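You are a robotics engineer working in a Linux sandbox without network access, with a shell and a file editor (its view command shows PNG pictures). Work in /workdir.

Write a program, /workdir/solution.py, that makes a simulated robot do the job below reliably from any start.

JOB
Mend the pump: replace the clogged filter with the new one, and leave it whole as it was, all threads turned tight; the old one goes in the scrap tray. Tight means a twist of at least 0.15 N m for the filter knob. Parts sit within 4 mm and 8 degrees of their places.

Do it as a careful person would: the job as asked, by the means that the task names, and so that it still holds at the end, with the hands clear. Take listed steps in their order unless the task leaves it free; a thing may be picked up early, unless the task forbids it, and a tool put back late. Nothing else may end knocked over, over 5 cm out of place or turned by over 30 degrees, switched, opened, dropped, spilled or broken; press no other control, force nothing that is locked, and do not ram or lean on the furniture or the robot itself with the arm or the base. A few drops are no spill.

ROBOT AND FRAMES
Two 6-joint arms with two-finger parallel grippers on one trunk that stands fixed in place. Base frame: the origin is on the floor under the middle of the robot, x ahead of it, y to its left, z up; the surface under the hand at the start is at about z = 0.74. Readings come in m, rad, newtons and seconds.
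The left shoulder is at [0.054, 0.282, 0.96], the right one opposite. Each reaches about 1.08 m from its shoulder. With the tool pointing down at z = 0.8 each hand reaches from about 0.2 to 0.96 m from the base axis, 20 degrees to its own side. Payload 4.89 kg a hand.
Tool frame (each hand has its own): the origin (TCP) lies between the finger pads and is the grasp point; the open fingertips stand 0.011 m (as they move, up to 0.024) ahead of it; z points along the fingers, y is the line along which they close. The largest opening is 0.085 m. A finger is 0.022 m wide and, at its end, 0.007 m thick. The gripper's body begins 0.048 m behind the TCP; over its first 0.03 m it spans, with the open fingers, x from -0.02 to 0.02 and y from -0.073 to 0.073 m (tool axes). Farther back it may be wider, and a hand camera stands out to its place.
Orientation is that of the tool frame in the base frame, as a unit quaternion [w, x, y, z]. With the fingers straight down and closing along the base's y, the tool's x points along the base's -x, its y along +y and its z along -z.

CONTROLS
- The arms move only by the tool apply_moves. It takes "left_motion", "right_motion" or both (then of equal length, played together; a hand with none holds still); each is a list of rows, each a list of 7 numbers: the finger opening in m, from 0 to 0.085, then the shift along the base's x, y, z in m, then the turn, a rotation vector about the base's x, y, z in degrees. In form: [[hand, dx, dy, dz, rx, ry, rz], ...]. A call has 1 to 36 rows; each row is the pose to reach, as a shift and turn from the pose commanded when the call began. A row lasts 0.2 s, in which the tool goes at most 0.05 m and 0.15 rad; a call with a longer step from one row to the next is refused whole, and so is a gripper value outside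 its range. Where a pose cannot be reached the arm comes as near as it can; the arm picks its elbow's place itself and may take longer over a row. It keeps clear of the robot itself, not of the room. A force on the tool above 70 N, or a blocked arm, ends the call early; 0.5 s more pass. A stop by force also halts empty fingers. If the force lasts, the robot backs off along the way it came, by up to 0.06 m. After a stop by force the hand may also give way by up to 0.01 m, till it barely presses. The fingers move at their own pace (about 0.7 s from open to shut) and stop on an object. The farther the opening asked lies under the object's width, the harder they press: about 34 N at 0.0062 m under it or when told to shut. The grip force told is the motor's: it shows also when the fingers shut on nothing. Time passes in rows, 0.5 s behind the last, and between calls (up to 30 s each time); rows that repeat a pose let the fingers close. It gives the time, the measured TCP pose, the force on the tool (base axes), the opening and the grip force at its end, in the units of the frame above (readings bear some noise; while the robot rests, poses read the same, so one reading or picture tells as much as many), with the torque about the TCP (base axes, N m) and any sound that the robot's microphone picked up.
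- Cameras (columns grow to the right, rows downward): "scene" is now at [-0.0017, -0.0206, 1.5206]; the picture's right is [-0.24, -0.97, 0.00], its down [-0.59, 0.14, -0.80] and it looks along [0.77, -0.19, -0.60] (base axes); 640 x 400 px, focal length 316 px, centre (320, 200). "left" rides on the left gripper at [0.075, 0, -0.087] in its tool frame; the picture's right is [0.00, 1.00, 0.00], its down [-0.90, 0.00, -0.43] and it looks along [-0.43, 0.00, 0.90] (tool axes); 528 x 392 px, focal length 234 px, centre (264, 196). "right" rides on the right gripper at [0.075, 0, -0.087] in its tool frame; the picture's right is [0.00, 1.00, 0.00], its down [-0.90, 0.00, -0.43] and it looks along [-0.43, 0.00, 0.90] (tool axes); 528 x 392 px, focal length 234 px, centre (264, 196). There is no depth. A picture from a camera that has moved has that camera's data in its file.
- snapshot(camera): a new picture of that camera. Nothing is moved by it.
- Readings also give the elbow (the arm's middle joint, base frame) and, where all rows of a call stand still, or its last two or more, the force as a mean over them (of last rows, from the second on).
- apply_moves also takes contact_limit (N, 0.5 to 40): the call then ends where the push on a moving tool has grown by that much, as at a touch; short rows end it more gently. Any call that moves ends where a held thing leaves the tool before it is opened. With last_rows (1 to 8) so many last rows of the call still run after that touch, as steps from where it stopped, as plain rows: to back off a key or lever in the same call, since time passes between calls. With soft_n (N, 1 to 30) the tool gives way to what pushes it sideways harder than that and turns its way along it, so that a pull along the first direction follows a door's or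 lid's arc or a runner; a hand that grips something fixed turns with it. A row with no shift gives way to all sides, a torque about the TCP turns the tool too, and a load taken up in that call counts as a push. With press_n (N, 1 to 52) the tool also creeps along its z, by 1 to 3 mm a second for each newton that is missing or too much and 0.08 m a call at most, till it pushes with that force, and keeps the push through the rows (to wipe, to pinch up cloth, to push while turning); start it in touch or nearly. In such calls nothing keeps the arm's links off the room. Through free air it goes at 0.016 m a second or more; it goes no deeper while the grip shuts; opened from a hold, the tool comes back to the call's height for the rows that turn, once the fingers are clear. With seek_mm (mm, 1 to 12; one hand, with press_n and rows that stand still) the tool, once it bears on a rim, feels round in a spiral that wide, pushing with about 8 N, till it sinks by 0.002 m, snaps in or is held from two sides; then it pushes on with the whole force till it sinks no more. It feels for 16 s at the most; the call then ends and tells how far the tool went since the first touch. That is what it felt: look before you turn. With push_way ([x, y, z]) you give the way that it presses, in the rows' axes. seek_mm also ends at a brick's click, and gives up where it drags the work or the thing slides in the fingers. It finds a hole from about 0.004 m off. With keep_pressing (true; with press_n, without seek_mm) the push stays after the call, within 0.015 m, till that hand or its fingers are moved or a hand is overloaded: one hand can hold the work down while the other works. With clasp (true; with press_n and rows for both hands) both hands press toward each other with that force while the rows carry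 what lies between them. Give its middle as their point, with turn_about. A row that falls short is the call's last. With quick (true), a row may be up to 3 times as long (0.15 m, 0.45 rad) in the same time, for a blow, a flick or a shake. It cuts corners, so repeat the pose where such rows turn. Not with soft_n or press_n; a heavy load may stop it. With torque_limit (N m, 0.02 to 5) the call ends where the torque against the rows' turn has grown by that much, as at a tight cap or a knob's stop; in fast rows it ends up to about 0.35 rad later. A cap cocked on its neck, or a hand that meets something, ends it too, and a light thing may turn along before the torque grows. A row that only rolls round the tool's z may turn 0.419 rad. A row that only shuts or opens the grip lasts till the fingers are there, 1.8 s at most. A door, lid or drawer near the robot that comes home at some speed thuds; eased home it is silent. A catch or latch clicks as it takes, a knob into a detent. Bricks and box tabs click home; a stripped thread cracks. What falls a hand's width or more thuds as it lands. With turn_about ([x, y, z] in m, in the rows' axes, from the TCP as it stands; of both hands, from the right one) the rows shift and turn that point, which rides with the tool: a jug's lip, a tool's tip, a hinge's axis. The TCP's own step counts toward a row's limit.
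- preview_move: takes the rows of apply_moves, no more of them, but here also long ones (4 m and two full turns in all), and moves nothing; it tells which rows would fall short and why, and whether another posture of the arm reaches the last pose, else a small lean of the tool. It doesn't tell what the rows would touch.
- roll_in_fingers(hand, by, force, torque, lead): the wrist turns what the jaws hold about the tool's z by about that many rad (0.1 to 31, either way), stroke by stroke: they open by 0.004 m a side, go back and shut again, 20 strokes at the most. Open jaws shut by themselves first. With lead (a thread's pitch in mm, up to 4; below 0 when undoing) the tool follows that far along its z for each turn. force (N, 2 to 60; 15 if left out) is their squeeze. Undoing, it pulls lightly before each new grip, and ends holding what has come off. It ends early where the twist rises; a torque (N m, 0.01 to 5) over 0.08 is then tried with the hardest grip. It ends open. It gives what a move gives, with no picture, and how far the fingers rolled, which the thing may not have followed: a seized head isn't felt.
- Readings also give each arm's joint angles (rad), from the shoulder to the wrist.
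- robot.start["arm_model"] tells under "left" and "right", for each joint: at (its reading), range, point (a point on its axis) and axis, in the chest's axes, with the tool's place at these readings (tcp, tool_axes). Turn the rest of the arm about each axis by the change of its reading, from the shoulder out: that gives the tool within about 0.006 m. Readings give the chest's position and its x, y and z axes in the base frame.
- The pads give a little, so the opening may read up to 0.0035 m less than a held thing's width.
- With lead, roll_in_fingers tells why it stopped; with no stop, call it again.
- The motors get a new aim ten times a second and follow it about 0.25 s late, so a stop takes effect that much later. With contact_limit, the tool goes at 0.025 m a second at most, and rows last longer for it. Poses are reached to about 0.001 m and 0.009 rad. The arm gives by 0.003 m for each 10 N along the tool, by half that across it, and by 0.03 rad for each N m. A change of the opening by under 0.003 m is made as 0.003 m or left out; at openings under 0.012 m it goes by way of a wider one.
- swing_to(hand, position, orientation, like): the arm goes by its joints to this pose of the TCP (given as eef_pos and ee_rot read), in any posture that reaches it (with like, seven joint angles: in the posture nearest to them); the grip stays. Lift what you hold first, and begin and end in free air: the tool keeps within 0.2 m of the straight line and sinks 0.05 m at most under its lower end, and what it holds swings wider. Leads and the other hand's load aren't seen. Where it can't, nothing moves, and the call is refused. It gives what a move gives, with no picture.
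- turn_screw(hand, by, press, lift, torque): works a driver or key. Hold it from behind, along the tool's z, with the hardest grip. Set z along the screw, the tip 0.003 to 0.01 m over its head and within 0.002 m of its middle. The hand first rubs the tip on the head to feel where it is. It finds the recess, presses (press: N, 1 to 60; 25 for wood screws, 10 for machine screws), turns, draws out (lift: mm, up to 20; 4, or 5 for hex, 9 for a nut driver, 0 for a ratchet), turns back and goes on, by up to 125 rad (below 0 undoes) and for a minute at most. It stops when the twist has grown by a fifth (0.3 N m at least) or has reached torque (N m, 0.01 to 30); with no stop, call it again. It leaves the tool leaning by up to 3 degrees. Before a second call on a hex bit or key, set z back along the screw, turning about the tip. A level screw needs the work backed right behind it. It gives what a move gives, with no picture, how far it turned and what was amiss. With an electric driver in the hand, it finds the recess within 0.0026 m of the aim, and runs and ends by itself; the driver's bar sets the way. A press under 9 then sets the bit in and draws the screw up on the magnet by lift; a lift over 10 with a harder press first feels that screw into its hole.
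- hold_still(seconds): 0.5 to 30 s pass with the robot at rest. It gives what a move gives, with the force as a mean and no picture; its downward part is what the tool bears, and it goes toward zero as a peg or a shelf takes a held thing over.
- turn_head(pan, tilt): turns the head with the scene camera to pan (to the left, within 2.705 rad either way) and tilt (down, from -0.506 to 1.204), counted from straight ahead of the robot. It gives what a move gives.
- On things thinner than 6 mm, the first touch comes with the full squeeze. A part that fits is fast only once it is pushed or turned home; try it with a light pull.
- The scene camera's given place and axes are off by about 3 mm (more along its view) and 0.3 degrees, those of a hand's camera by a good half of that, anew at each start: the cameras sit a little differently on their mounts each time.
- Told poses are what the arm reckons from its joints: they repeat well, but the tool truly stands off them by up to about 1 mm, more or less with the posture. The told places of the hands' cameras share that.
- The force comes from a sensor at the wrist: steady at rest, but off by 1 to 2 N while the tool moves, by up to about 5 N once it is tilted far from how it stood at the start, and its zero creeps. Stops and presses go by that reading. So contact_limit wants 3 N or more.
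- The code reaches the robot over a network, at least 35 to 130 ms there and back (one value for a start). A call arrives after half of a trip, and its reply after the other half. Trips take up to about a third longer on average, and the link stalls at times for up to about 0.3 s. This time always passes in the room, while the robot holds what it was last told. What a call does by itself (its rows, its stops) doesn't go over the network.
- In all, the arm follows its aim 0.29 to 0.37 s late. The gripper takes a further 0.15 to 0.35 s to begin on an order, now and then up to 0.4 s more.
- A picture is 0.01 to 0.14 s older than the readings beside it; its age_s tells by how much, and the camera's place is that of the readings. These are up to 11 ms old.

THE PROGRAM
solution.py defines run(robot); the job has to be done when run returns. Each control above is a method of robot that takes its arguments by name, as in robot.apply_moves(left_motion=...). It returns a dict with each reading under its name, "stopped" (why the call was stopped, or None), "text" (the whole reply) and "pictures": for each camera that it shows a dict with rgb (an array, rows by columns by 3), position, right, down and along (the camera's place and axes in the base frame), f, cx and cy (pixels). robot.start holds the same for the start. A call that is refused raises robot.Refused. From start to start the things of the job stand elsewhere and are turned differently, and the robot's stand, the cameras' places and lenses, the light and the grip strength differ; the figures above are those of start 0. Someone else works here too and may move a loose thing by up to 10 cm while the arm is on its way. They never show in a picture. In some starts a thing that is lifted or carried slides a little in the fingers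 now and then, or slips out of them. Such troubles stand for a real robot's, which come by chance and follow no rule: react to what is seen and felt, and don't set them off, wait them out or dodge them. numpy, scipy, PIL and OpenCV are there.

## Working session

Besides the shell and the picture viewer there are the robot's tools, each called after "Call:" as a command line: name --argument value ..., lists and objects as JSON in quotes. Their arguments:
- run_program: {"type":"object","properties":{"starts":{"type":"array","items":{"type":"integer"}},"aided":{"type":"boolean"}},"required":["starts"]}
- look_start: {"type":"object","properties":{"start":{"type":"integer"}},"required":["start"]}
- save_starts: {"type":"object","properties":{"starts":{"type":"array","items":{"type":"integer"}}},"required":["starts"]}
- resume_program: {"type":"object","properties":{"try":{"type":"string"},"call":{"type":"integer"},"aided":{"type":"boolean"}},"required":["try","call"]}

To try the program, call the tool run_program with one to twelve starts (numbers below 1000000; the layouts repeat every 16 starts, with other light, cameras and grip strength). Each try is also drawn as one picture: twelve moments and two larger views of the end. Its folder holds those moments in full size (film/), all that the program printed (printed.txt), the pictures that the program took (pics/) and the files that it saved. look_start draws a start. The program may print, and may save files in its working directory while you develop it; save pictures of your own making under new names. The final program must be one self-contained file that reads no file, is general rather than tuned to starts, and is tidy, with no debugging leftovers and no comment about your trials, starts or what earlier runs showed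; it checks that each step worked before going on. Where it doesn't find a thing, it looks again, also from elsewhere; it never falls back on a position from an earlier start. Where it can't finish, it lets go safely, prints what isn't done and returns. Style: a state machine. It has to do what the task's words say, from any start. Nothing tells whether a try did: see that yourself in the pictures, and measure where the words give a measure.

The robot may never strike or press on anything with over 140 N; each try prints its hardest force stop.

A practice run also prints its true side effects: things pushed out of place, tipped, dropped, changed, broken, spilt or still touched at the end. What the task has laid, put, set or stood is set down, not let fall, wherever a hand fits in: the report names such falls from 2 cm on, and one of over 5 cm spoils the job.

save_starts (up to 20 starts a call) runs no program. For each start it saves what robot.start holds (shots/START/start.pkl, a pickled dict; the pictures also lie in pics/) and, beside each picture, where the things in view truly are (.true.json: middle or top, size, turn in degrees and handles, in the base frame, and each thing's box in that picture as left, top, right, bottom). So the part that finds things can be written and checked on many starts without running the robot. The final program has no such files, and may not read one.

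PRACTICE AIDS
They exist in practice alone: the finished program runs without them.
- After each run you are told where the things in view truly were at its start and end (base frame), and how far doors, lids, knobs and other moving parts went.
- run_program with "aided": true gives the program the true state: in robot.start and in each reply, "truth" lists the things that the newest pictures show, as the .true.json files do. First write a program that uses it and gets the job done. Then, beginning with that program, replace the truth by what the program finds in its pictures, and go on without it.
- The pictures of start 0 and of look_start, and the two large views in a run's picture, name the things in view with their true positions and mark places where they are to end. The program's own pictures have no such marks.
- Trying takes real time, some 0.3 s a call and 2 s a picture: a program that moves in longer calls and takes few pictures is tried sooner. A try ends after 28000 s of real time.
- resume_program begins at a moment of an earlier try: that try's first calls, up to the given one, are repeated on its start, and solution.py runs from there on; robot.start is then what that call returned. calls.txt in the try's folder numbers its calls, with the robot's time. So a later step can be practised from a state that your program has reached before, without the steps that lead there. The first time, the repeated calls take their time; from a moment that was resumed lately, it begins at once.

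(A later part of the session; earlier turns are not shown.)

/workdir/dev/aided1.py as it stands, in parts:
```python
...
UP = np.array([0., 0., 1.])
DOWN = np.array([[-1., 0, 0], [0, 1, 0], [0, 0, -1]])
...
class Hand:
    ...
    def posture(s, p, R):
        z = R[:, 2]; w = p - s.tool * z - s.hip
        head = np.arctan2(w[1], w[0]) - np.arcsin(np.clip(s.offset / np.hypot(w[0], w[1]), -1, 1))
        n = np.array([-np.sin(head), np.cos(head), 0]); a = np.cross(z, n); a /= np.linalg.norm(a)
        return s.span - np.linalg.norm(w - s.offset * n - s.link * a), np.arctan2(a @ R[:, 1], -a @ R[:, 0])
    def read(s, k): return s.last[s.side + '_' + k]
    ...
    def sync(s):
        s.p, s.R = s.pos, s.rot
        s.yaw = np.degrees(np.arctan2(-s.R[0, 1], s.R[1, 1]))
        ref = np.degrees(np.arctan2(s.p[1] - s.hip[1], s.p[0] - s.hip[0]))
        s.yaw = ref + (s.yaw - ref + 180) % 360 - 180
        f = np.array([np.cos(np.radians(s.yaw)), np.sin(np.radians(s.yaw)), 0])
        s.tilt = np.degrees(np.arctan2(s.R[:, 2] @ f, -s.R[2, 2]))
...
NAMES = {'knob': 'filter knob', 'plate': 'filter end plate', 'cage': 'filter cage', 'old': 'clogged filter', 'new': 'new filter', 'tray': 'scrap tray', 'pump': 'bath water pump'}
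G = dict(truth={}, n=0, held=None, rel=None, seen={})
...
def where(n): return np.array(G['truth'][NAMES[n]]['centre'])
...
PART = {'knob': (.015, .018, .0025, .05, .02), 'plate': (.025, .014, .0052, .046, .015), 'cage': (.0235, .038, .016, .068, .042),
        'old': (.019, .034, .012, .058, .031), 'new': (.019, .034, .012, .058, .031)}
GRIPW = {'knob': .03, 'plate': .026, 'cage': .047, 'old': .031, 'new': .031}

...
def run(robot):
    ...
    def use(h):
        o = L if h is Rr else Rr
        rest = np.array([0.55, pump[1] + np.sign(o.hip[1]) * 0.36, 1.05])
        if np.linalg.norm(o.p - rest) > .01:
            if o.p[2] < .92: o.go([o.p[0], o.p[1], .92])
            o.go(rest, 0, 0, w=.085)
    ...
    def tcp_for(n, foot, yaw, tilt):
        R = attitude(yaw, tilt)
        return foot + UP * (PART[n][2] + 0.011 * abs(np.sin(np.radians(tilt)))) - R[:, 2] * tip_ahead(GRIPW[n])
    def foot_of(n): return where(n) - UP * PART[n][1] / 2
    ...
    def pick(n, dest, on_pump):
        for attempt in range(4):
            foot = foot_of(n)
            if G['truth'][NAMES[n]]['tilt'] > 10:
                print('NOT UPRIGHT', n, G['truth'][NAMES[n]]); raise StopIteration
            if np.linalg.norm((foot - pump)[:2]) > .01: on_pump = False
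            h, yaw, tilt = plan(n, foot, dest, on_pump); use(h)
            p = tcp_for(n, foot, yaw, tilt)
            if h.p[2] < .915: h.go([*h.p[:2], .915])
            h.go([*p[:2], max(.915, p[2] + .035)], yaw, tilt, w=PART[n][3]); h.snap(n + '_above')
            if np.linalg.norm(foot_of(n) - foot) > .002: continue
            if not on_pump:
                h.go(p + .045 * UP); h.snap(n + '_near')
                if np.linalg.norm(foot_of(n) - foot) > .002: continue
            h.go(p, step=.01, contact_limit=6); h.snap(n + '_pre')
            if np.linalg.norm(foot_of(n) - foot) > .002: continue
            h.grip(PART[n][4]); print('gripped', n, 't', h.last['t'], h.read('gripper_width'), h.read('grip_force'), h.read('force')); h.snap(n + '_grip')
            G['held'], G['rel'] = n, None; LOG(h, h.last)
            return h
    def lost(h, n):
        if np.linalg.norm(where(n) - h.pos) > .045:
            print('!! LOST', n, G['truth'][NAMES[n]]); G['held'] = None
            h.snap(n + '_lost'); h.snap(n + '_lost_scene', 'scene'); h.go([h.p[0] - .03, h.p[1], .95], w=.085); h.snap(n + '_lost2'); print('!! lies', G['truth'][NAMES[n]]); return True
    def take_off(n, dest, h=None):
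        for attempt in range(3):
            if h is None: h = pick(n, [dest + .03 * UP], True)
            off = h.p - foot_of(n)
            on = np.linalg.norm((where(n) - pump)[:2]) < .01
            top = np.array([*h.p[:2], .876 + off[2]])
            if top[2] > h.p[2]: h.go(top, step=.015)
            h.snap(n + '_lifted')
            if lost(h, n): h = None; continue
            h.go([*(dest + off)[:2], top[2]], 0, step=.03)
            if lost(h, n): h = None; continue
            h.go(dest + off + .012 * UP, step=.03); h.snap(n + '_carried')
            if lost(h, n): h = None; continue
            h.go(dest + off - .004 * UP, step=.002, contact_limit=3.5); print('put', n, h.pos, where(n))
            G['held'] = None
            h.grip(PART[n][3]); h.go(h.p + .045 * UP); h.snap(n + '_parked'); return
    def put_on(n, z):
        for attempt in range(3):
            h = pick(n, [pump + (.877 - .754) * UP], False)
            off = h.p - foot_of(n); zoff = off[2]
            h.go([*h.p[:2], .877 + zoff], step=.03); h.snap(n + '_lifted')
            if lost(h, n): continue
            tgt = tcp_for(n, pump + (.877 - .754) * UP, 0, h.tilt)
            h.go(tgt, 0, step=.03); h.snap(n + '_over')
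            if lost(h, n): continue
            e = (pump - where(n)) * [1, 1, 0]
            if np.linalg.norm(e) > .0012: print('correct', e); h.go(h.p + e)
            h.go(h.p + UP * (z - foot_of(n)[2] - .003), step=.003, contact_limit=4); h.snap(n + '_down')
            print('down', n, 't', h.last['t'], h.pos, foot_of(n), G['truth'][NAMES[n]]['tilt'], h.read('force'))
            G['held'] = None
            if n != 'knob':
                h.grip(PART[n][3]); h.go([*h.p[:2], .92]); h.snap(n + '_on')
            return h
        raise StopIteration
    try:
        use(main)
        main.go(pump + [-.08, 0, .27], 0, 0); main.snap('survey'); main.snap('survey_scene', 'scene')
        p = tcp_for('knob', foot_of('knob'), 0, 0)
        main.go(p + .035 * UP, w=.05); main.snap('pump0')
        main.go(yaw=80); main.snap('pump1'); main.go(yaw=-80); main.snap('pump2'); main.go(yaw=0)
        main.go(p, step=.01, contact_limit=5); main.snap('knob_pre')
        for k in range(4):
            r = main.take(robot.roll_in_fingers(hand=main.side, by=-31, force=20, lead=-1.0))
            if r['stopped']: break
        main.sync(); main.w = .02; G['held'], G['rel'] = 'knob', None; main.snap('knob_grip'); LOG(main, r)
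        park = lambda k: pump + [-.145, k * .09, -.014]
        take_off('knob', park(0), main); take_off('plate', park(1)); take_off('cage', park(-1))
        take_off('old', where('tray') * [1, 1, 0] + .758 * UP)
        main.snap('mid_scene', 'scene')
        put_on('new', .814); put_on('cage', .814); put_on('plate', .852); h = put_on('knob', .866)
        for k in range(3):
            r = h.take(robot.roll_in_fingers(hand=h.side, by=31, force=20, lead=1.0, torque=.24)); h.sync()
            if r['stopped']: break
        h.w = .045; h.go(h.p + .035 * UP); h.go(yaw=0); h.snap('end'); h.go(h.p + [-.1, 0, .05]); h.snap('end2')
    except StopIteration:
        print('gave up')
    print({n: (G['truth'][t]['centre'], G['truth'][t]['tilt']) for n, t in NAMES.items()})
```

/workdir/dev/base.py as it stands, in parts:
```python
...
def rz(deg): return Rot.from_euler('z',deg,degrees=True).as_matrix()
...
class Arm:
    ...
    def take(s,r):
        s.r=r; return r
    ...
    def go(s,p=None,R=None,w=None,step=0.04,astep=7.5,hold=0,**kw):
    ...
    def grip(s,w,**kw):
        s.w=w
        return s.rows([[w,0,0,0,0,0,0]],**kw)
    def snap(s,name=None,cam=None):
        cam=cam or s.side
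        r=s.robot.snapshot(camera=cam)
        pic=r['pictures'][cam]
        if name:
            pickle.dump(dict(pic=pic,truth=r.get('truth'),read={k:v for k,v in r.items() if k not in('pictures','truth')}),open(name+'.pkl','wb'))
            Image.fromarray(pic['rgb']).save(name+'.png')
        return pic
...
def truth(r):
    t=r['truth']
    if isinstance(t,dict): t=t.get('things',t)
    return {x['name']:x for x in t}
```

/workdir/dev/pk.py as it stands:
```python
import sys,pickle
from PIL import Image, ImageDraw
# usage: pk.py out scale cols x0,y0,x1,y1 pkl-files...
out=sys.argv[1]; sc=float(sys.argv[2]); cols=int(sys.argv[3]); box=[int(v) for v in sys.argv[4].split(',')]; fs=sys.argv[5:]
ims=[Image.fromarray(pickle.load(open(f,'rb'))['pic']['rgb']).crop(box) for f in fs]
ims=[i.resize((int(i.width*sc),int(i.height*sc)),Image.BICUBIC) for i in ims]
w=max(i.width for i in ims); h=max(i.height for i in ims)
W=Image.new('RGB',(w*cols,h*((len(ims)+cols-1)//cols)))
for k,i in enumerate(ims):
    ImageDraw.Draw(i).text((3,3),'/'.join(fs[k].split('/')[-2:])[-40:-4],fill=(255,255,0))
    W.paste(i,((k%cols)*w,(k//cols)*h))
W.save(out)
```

```bash
cd /workdir; R=$(ls -d runs/* | tail -1); cut -c1-150 $R/printed.txt | head -34;  python3 dev/pk.py m1.png 2 4 174,130,354,330 $R/foam0.031.pkl $R/foam0.025.pkl $R/foam0.01.pkl $R/foam_out.pkl
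```

```text
plate gripped 0.8807 [-0.31, -0.15, 0.68] 0.0261 32.6 P (0.859, -89.0) C (0.833, -89.0) O (0.831, -89.0) B (0.812, -89.0) 
plate up 0.8816 [-0.09, -0.38, 0.43] 0.0261 31.7 P (0.86, -89.0) C (0.833, -89.0) O (0.831, -89.0) B (0.812, -89.0) 
plate up 0.8817 [-0.08, -0.37, 0.41] 0.0261 31.6 P (0.86, -89.0) C (0.833, -89.0) O (0.831, -89.0) B (0.812, -89.0) 
plate up 0.8823 [-0.37, 0.04, -0.14] 0.0261 32.6 P (0.861, -89.0) C (0.833, -89.0) O (0.831, -89.0) B (0.812, -89.0) 
plate up 0.8823 [-0.34, 0.02, -0.06] 0.0261 32.4 P (0.861, -89.0) C (0.833, -89.0) O (0.831, -89.0) B (0.812, -89.0) 
plate up 0.8834 [-0.52, -0.09, 0.45] 0.0261 32.6 P (0.862, -89.0) C (0.833, -89.0) O (0.831, -89.0) B (0.812, -89.0) 

plate pushed 0.8808 [1.14, -1.7, 13.17] 0.0261 32.4 P (0.859, -89.0) C (0.833, -89.0) O (0.831, -89.0) B (0.812, -89.0) 
plate2 gripped 0.8808 [0.67, -0.63, 0.36] 0.0261 33.5 P (0.859, -89.0) C (0.833, -89.0) O (0.831, -89.0) B (0.812, -89.0) 
plate2 up 0.8806 [-2.37, -1.91, 12.34] 0.0261 33.8 P (0.859, -89.0) C (0.833, -89.0) O (0.831, -89.0) B (0.812, -89.0) 
plate2 up 0.8806 [-2.02, -1.78, 10.53] 0.0261 33.6 P (0.859, -89.0) C (0.833, -89.0) O (0.831, -89.0) B (0.812, -89.0) 
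plate2 up 0.8806 [-1.82, -1.74, 10.52] 0.0261 33.5 P (0.859, -89.0) C (0.833, -89.0) O (0.831, -89.0) B (0.812, -89.0) 
plate2 up 0.8806 [0.67, -1.84, 8.56] 0.0261 33.8 P (0.859, -89.0) C (0.833, -89.0) O (0.831, -89.0) B (0.812, -89.0) 
plate2 up 0.8806 [1.25, -1.7, 6.71] 0.0261 33.1 P (0.859, -89.0) C (0.833, -89.0) O (0.831, -89.0) B (0.812, -89.0) 
cage gripped 0.8499 [-0.33, 0.28, 0.75] 0.0468 19.7 P (0.747, -89.0) C (0.833, -90.0) O (0.831, -89.0) B (0.812, -89.0) 
cage up 0.8503 [-0.06, -0.46, 0.62] 0.0468 20.2 P (0.747, -89.0) C (0.834, -90.0) O (0.831, -89.0) B (0.812, -89.0) 
cage up 0.8512 [0.04, -0.19, 0.62] 0.0468 19.3 P (0.747, -89.0) C (0.834, -90.0) O (0.831, -89.0) B (0.812, -89.0) 
cage up 0.8521 [0.07, -0.19, 0.65] 0.0468 19.1 P (0.747, -89.0) C (0.835, -90.0) O (0.831, -89.0) B (0.812, -89.0) 
cage up 0.8518 [0.32, -0.15, 0.61] 0.0468 18.9 P (0.747, -89.0) C (0.835, -90.0) O (0.831, -89.0) B (0.812, -89.0) 
cage up 0.8529 [0.34, 0.22, 0.14] 0.0468 19.9 P (0.747, -89.0) C (0.836, -90.0) O (0.831, -89.0) B (0.812, -89.0) 

stopped in row 12 (right hand): the force on the tool changed by as much as wa
cage pushed 0.85 [0.22, 0.14, 1.31] 0.0468 19.7 P (0.747, -89.0) C (0.833, -89.0) O (0.831, -89.0) B (0.812, -89.0) 
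cage2 gripped 0.85 [0.2, 0.16, 1.11] 0.0468 19.0 P (0.747, -89.0) C (0.833, -90.0) O (0.831, -89.0) B (0.812, -89.0) 
cage2 up 0.85 [0.21, 0.18, 1.13] 0.0468 19.2 P (0.747, -89.0) C (0.833, -90.0) O (0.831, -89.0) B (0.812, -89.0) 
cage2 up 0.8508 [0.13, 0.51, 0.9] 0.0468 19.5 P (0.747, -89.0) C (0.834, -90.0) O (0.831, -89.0) B (0.812, -89.0) 
cage2 up 0.8508 [0.15, 0.55, 0.94] 0.0468 19.0 P (0.747, -89.0) C (0.834, -90.0) O (0.831, -89.0) B (0.812, -89.0) 
cage2 up 0.8518 [-0.18, 0.2, 0.32] 0.0468 19.2 P (0.747, -89.0) C (0.835, -90.0) O (0.831, -89.0) B (0.812, -89.0) 
cage2 up 0.8518 [-0.21, 0.24, 0.28] 0.0468 19.3 P (0.747, -89.0) C (0.835, -90.0) O (0.831, -89.0) B (0.812, -89.0) 
None
foam 0.034 0.848 [0.01, -0.86, 2.01] 0.0339 3.3 P (0.747, -89.0) C (0.759, -90.0) O (0.831, -89.0) B (0.812, -89.0) 
None
foam 0.031 0.8481 [-0.49, -0.93, 2.06] 0.0405 1.2 P (0.747, -89.0) C (0.759, -90.0) O (0.831, -89.0) B (0.812, -89.0) 
None
```

View /workdir/m1.png

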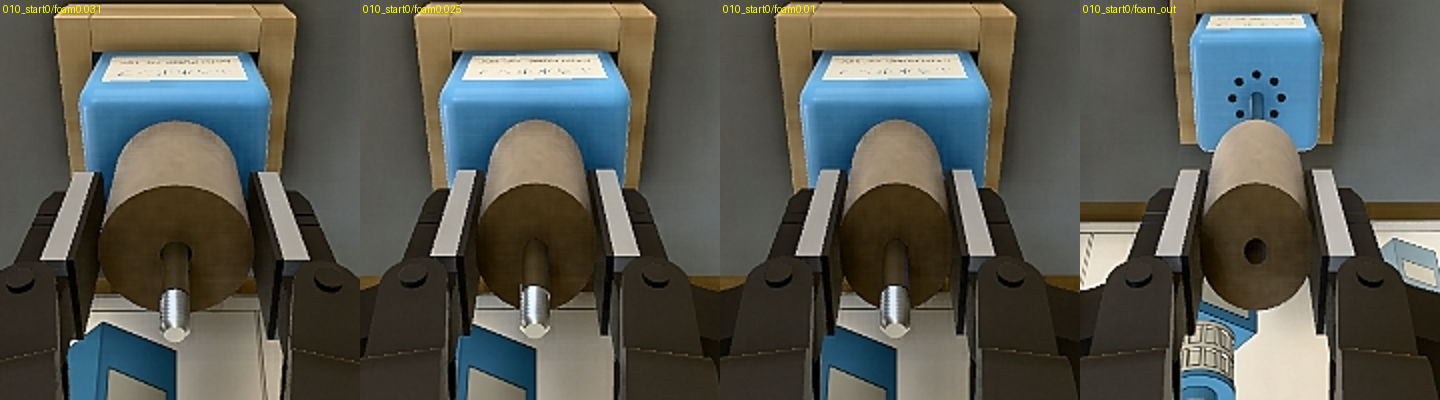

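```bash
cd /workdir; cat > dev/e9.py <<'E'
def T(r,n):
    t=truth(r).get(n); return t and (t['centre'][2],t['yaw'])
def run(robot):
    A=Arm(robot,'right'); A.w=0.015; P0=A.p.copy()
    def tq(tag):
        r=A.take(robot.hold_still(seconds=0.5))
        print(tag,r['right_eef_pos'][2],r['right_mean force'],r['right_ft_torque'][2],'P',T(r,'filter end plate'),'C',T(r,'filter cage'),r['text'][r['text'].find('head pan'):][31:110])
    def test(tag):
        A.go(P0+[0,0,0.01],step=0.003); tq(tag+' -> lifted')
        free=T(A.r,'filter cage')[0]<0.836
        return free
    def push(f):
        A.go(P0+[0,0,-0.008],step=0.001,contact_limit=f); tq('   pushed %g'%f)
    A.snap()
    if test('plain'): return
    push(4)
    if test('4N'): return
    push(4); A.grip(0.04); A.grip(0.015)
    if test('regrip'): return
    push(12)
    if test('12N'): return
    push(12); A.go(R=rz(15)@A.R); tq('   twisted'); A.go(R=rz(-15)@A.R)
    if test('12N twist'): return
    A.go(A.p+[0.004,0,0],step=0.001,contact_limit=3); tq('   side'); A.go(P0+[0,0,0.01])
    if test('side'): return
    push(25)
    if test('25N'): return
E
cat dev/base.py dev/e9.py > solution.py
```

```text
(no output)
```

Call:
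resume_program --try "runs/008_start14" --call 31 --aided true

```text
start 14: the program ran to its end; ended at 215 s after 33 calls; force stops 0; side effects: pump plate is still touched; picture: runs/011_start14/film.png
truly, at the start (base frame, m): new filter middle [0.874, -0.121, 0.771], turned 125.0 degrees; filter cage middle [0.831, -0.03, 0.833], turned -90.0 degrees; filter end plate middle [0.831, -0.03, 0.859], turned -90.0 degrees; filter knob middle [0.831, -0.03, 0.875], turned -90.0 degrees; clogged filter middle [0.831, -0.03, 0.831], turned -90.0 degrees; pump scrap top [0.851, -0.215, 0.758], turned -90.0 degrees
truly, at the end (base frame, m): new filter middle [0.874, -0.121, 0.771], turned 125.0 degrees; filter cage middle [0.831, -0.031, 0.843], turned -89.0 degrees; filter end plate middle [0.831, -0.031, 0.869], turned -89.0 degrees; filter knob middle [0.685, -0.029, 0.749], turned -96.0 degrees; clogged filter middle [0.831, -0.031, 0.831], turned -89.0 degrees; pump scrap top [0.851, -0.215, 0.758], turned -90.0 degrees; bath water pump middle [0.845, -0.03, 0.812], turned -89.0 degrees; slate service board middle [0.831, -0.03, 0.759], turned -90.0 degrees; pump leaflet middle [1.041, -0.03, 0.873], turned -90.0 degrees; scrap tray middle [0.851, -0.215, 0.765], turned -90.0 degrees
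plain -> lifted 0.8904 [-0.21, 0.2, -0.71] 0.0 P (0.869, -89.0) C (0.843, -89.0) 
   pushed 4 0.8805 [-0.5, 0.19, 0.34] 0.01 P (0.859, -89.0) C (0.833, -89.0) 
4N -> lifted 0.8907 [-0.37, -0.04, -0.69] 0.0 P (0.869, -89.0) C (0.843, -89.0) 
   pushed 4 0.8804 [-0.35, -0.13, 0.2] 0.04 P (0.859, -89.0) C (0.833, -89.0) 
regrip -> lifted 0.8903 [-0.14, -0.03, -0.48] 0.02 P (0.869, -89.0) C (0.843, -89.0) 
   pushed 12 0.8805 [-0.21, -0.04, 0.39] 0.03 P (0.859, -89.0) C (0.833, -89.0) 
12N -> lifted 0.8898 [-0.08, 0.21, -0.55] 0.02 P (0.868, -89.0) C (0.842, -89.0) 
   pushed 12 0.8866 [-0.18, 0.17, -0.28] 0.02 P (0.865, -89.0) C (0.839, -89.0) 
   twisted 0.8864 [-0.36, 0.02, -0.09] 0.04 P (0.865, -74.0) C (0.839, -74.0) 
12N twist -> lifted 0.8907 [-0.17, 0.12, -0.2] 0.02 P (0.869, -89.0) C (0.843, -89.0) 
   side 0.8909 [-1.14, 0.44, -0.08] 0.02 P (0.869, -89.0) C (0.843, -89.0) 
side -> lifted 0.8897 [-0.13, 0.65, 0.0] 0.03 P (0.868, -89.0) C (0.842, -89.0) 
   pushed 25 0.8803 [-2.37, -0.88, 15.54] 0.04 P (0.859, -89.0) C (0.833, -89.0) 
25N -> lifted 0.8901 [-0.5, -0.17, -0.76] 0.02 P (0.869, -89.0) C (0.843, -89.0)
```

```bash
cd /workdir; python3 - <<'E'
s=open('dev/aided1.py').read()
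s=s.replace("'old': (.019, .034, .012, .058, .031), 'new': (.019, .034, .012, .058, .031)}","'old': (.019, .034, .012, .058, .026), 'new': (.019, .034, .012, .058, .026)}")
s=s.replace("'old': .031, 'new': .031}","'old': .029, 'new': .029}")
s=s.replace("h.grip(PART[n][4]); print('gripped'","h.grip(PART[n][4]); h.take(robot.hold_still(seconds=0.5)); print('gripped'")
a=s.index("    def lost(h, n):"); b=s.index("    try:\n        use(main)")
s=s[:a]+'''    def lost(h, n):
        if np.linalg.norm(where(n) - h.pos) > .04 or h.read('grip_force') < 1:
            print('!! LOST', n, G['truth'][NAMES[n]]); G['held'] = None
            h.snap(n + '_lost'); h.go([h.p[0], h.p[1], max(.93, h.p[2])], w=.085)
            h.go(pump + [-.08, 0, .27], 0, 0); h.snap(n + '_lost_survey'); h.snap(n + '_lost_scene', 'scene')
            c = where(n)
            if c[2] > .7 and h.posture(np.array([c[0], c[1], .92]), DOWN)[0] > 0:
                h.go([c[0], c[1], .92]); h.snap(n + '_lost2')
                if np.linalg.norm((c - pump)[:2]) > .11: h.go([c[0], c[1], .83]); h.snap(n + '_lost3'); h.go([c[0], c[1], .92])
            print('!! lies', G['truth'][NAMES[n]]); return True
    def move(h, n, p, **kw):
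        for k in range(3):
            r = h.go(p, **kw)
            if lost(h, n): return False
            if not r['stopped'] or 'left the tool' not in r['stopped']: return True
        return True
    def stuck(): return abs(where('plate')[2] - where('cage')[2] - .026) < .002 and np.linalg.norm((where('plate') - where('cage'))[:2]) < .004
    def take_off(n, dest, h=None):
        for attempt in range(4):
            if h is None: h = pick(n, [dest + .03 * UP], True)
            on = np.linalg.norm((where(n) - pump)[:2]) < .01
            ok = True; extra = 0
            if on:
                for k in range(3):
                    gap = foot_of(n)[2] - extra - .871
                    if gap > .006: break
                    ok = move(h, n, h.p + UP * (.011 - gap), step=.012)
                    if not ok: break
                    h.snap(n + '_lifted')
                    if n == 'plate' and stuck(): extra = .038; print('!! STUCK')
            else:
                ok = move(h, n, h.p + UP * .03, step=.012)
            if not ok: h = None; continue
            if not move(h, n, [*(dest + h.p - foot_of(n))[:2], h.p[2]], yaw=0, step=.02): h = None; continue
            if not move(h, n, dest + h.p - foot_of(n) + (.015 + extra) * UP, step=.02): h = None; continue
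            h.snap(n + '_carried')
            h.go(h.p - .021 * UP, step=.003, contact_limit=3.5); print('put', n, h.pos, where(n), G['truth'][NAMES[n]]['tilt'])
            G['held'] = None
            h.grip(PART[n][3]); h.go(h.p + .045 * UP); h.snap(n + '_parked'); return
        raise StopIteration
    def put_on(n, z):
        for attempt in range(4):
            h = pick(n, [pump + (.882 - .754) * UP], False)
            extra = 0
            if not move(h, n, h.p + .015 * UP, step=.012): continue
            if n == 'plate' and stuck(): extra = .038; print('!! STILL STUCK'); h.snap('unit_lifted')
            if not move(h, n, h.p + UP * (.882 + extra - foot_of(n)[2]), step=.02): continue
            h.snap(n + '_lifted')
            tgt = tcp_for(n, pump + (.882 + extra - .754) * UP, 0, h.tilt); tgt[2] = h.p[2] + .882 + extra - foot_of(n)[2]
            if not move(h, n, tgt, yaw=0, step=.02): continue
            h.snap(n + '_over')
            e = (pump - where(n)) * [1, 1, 0]
            if np.linalg.norm(e) > .0012: print('correct', e); h.go(h.p + e)
            for k in range(3):
                h.go(h.p + UP * (z - foot_of(n)[2] - .003), step=.003, contact_limit=4)
                print('down', n, 't', h.last['t'], h.pos, foot_of(n), G['truth'][NAMES[n]]['tilt'], h.read('force'))
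                if foot_of(n)[2] < z + (.0045 if n == 'knob' else .002): break
                if k == 0:
                    h.snap(n + '_blocked')
                    r = h.take(robot.apply_moves(**{h.side + '_motion': [[h.w, 0, 0, 0, 0, 0, 0]] * 2}, press_n=6, seek_mm=4)); h.sync()
                    print('seek', n, 't', h.last['t'], h.pos, foot_of(n), h.read('force'))
                    if foot_of(n)[2] < z + .002: break
            h.snap(n + '_down')
            G['held'] = None
            if n != 'knob':
                h.grip(PART[n][3]); h.go([*h.p[:2], .92]); h.snap(n + '_on')
            return h
        raise StopIteration
'''+s[b:]
s=s.replace("take_off('plate', park(1)); take_off('cage', park(-1))","take_off('plate', park(1))\n        unit = stuck()\n        if not unit: take_off('cage', park(-1))")
s=s.replace("put_on('new', .814); put_on('cage', .814); put_on","put_on('new', .814)\n        if not unit: put_on('cage', .814)\n        put_on")
s=s.replace("""        for k in range(3):
            r = h.take(robot.roll_in_fingers(hand=h.side, by=31, force=20, lead=1.0, torque=.24)); h.sync()
            if r['stopped']: break
        h.w = .045;""","""        h.go(yaw=-120); h.grip(.045);""")
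s=s.replace("""    print({n: (G['truth'][t]['centre'], G['truth'][t]['tilt']) for n, t in NAMES.items()})""","""    print({n: (G['truth'][t]['centre'], G['truth'][t]['tilt']) for n, t in NAMES.items()})
    print(' ' * 1500)""")
open('dev/aided2.py','w').write(s)
E
cp dev/aided2.py solution.py; python3 -m py_compile solution.py
```

```text
(no output)
```

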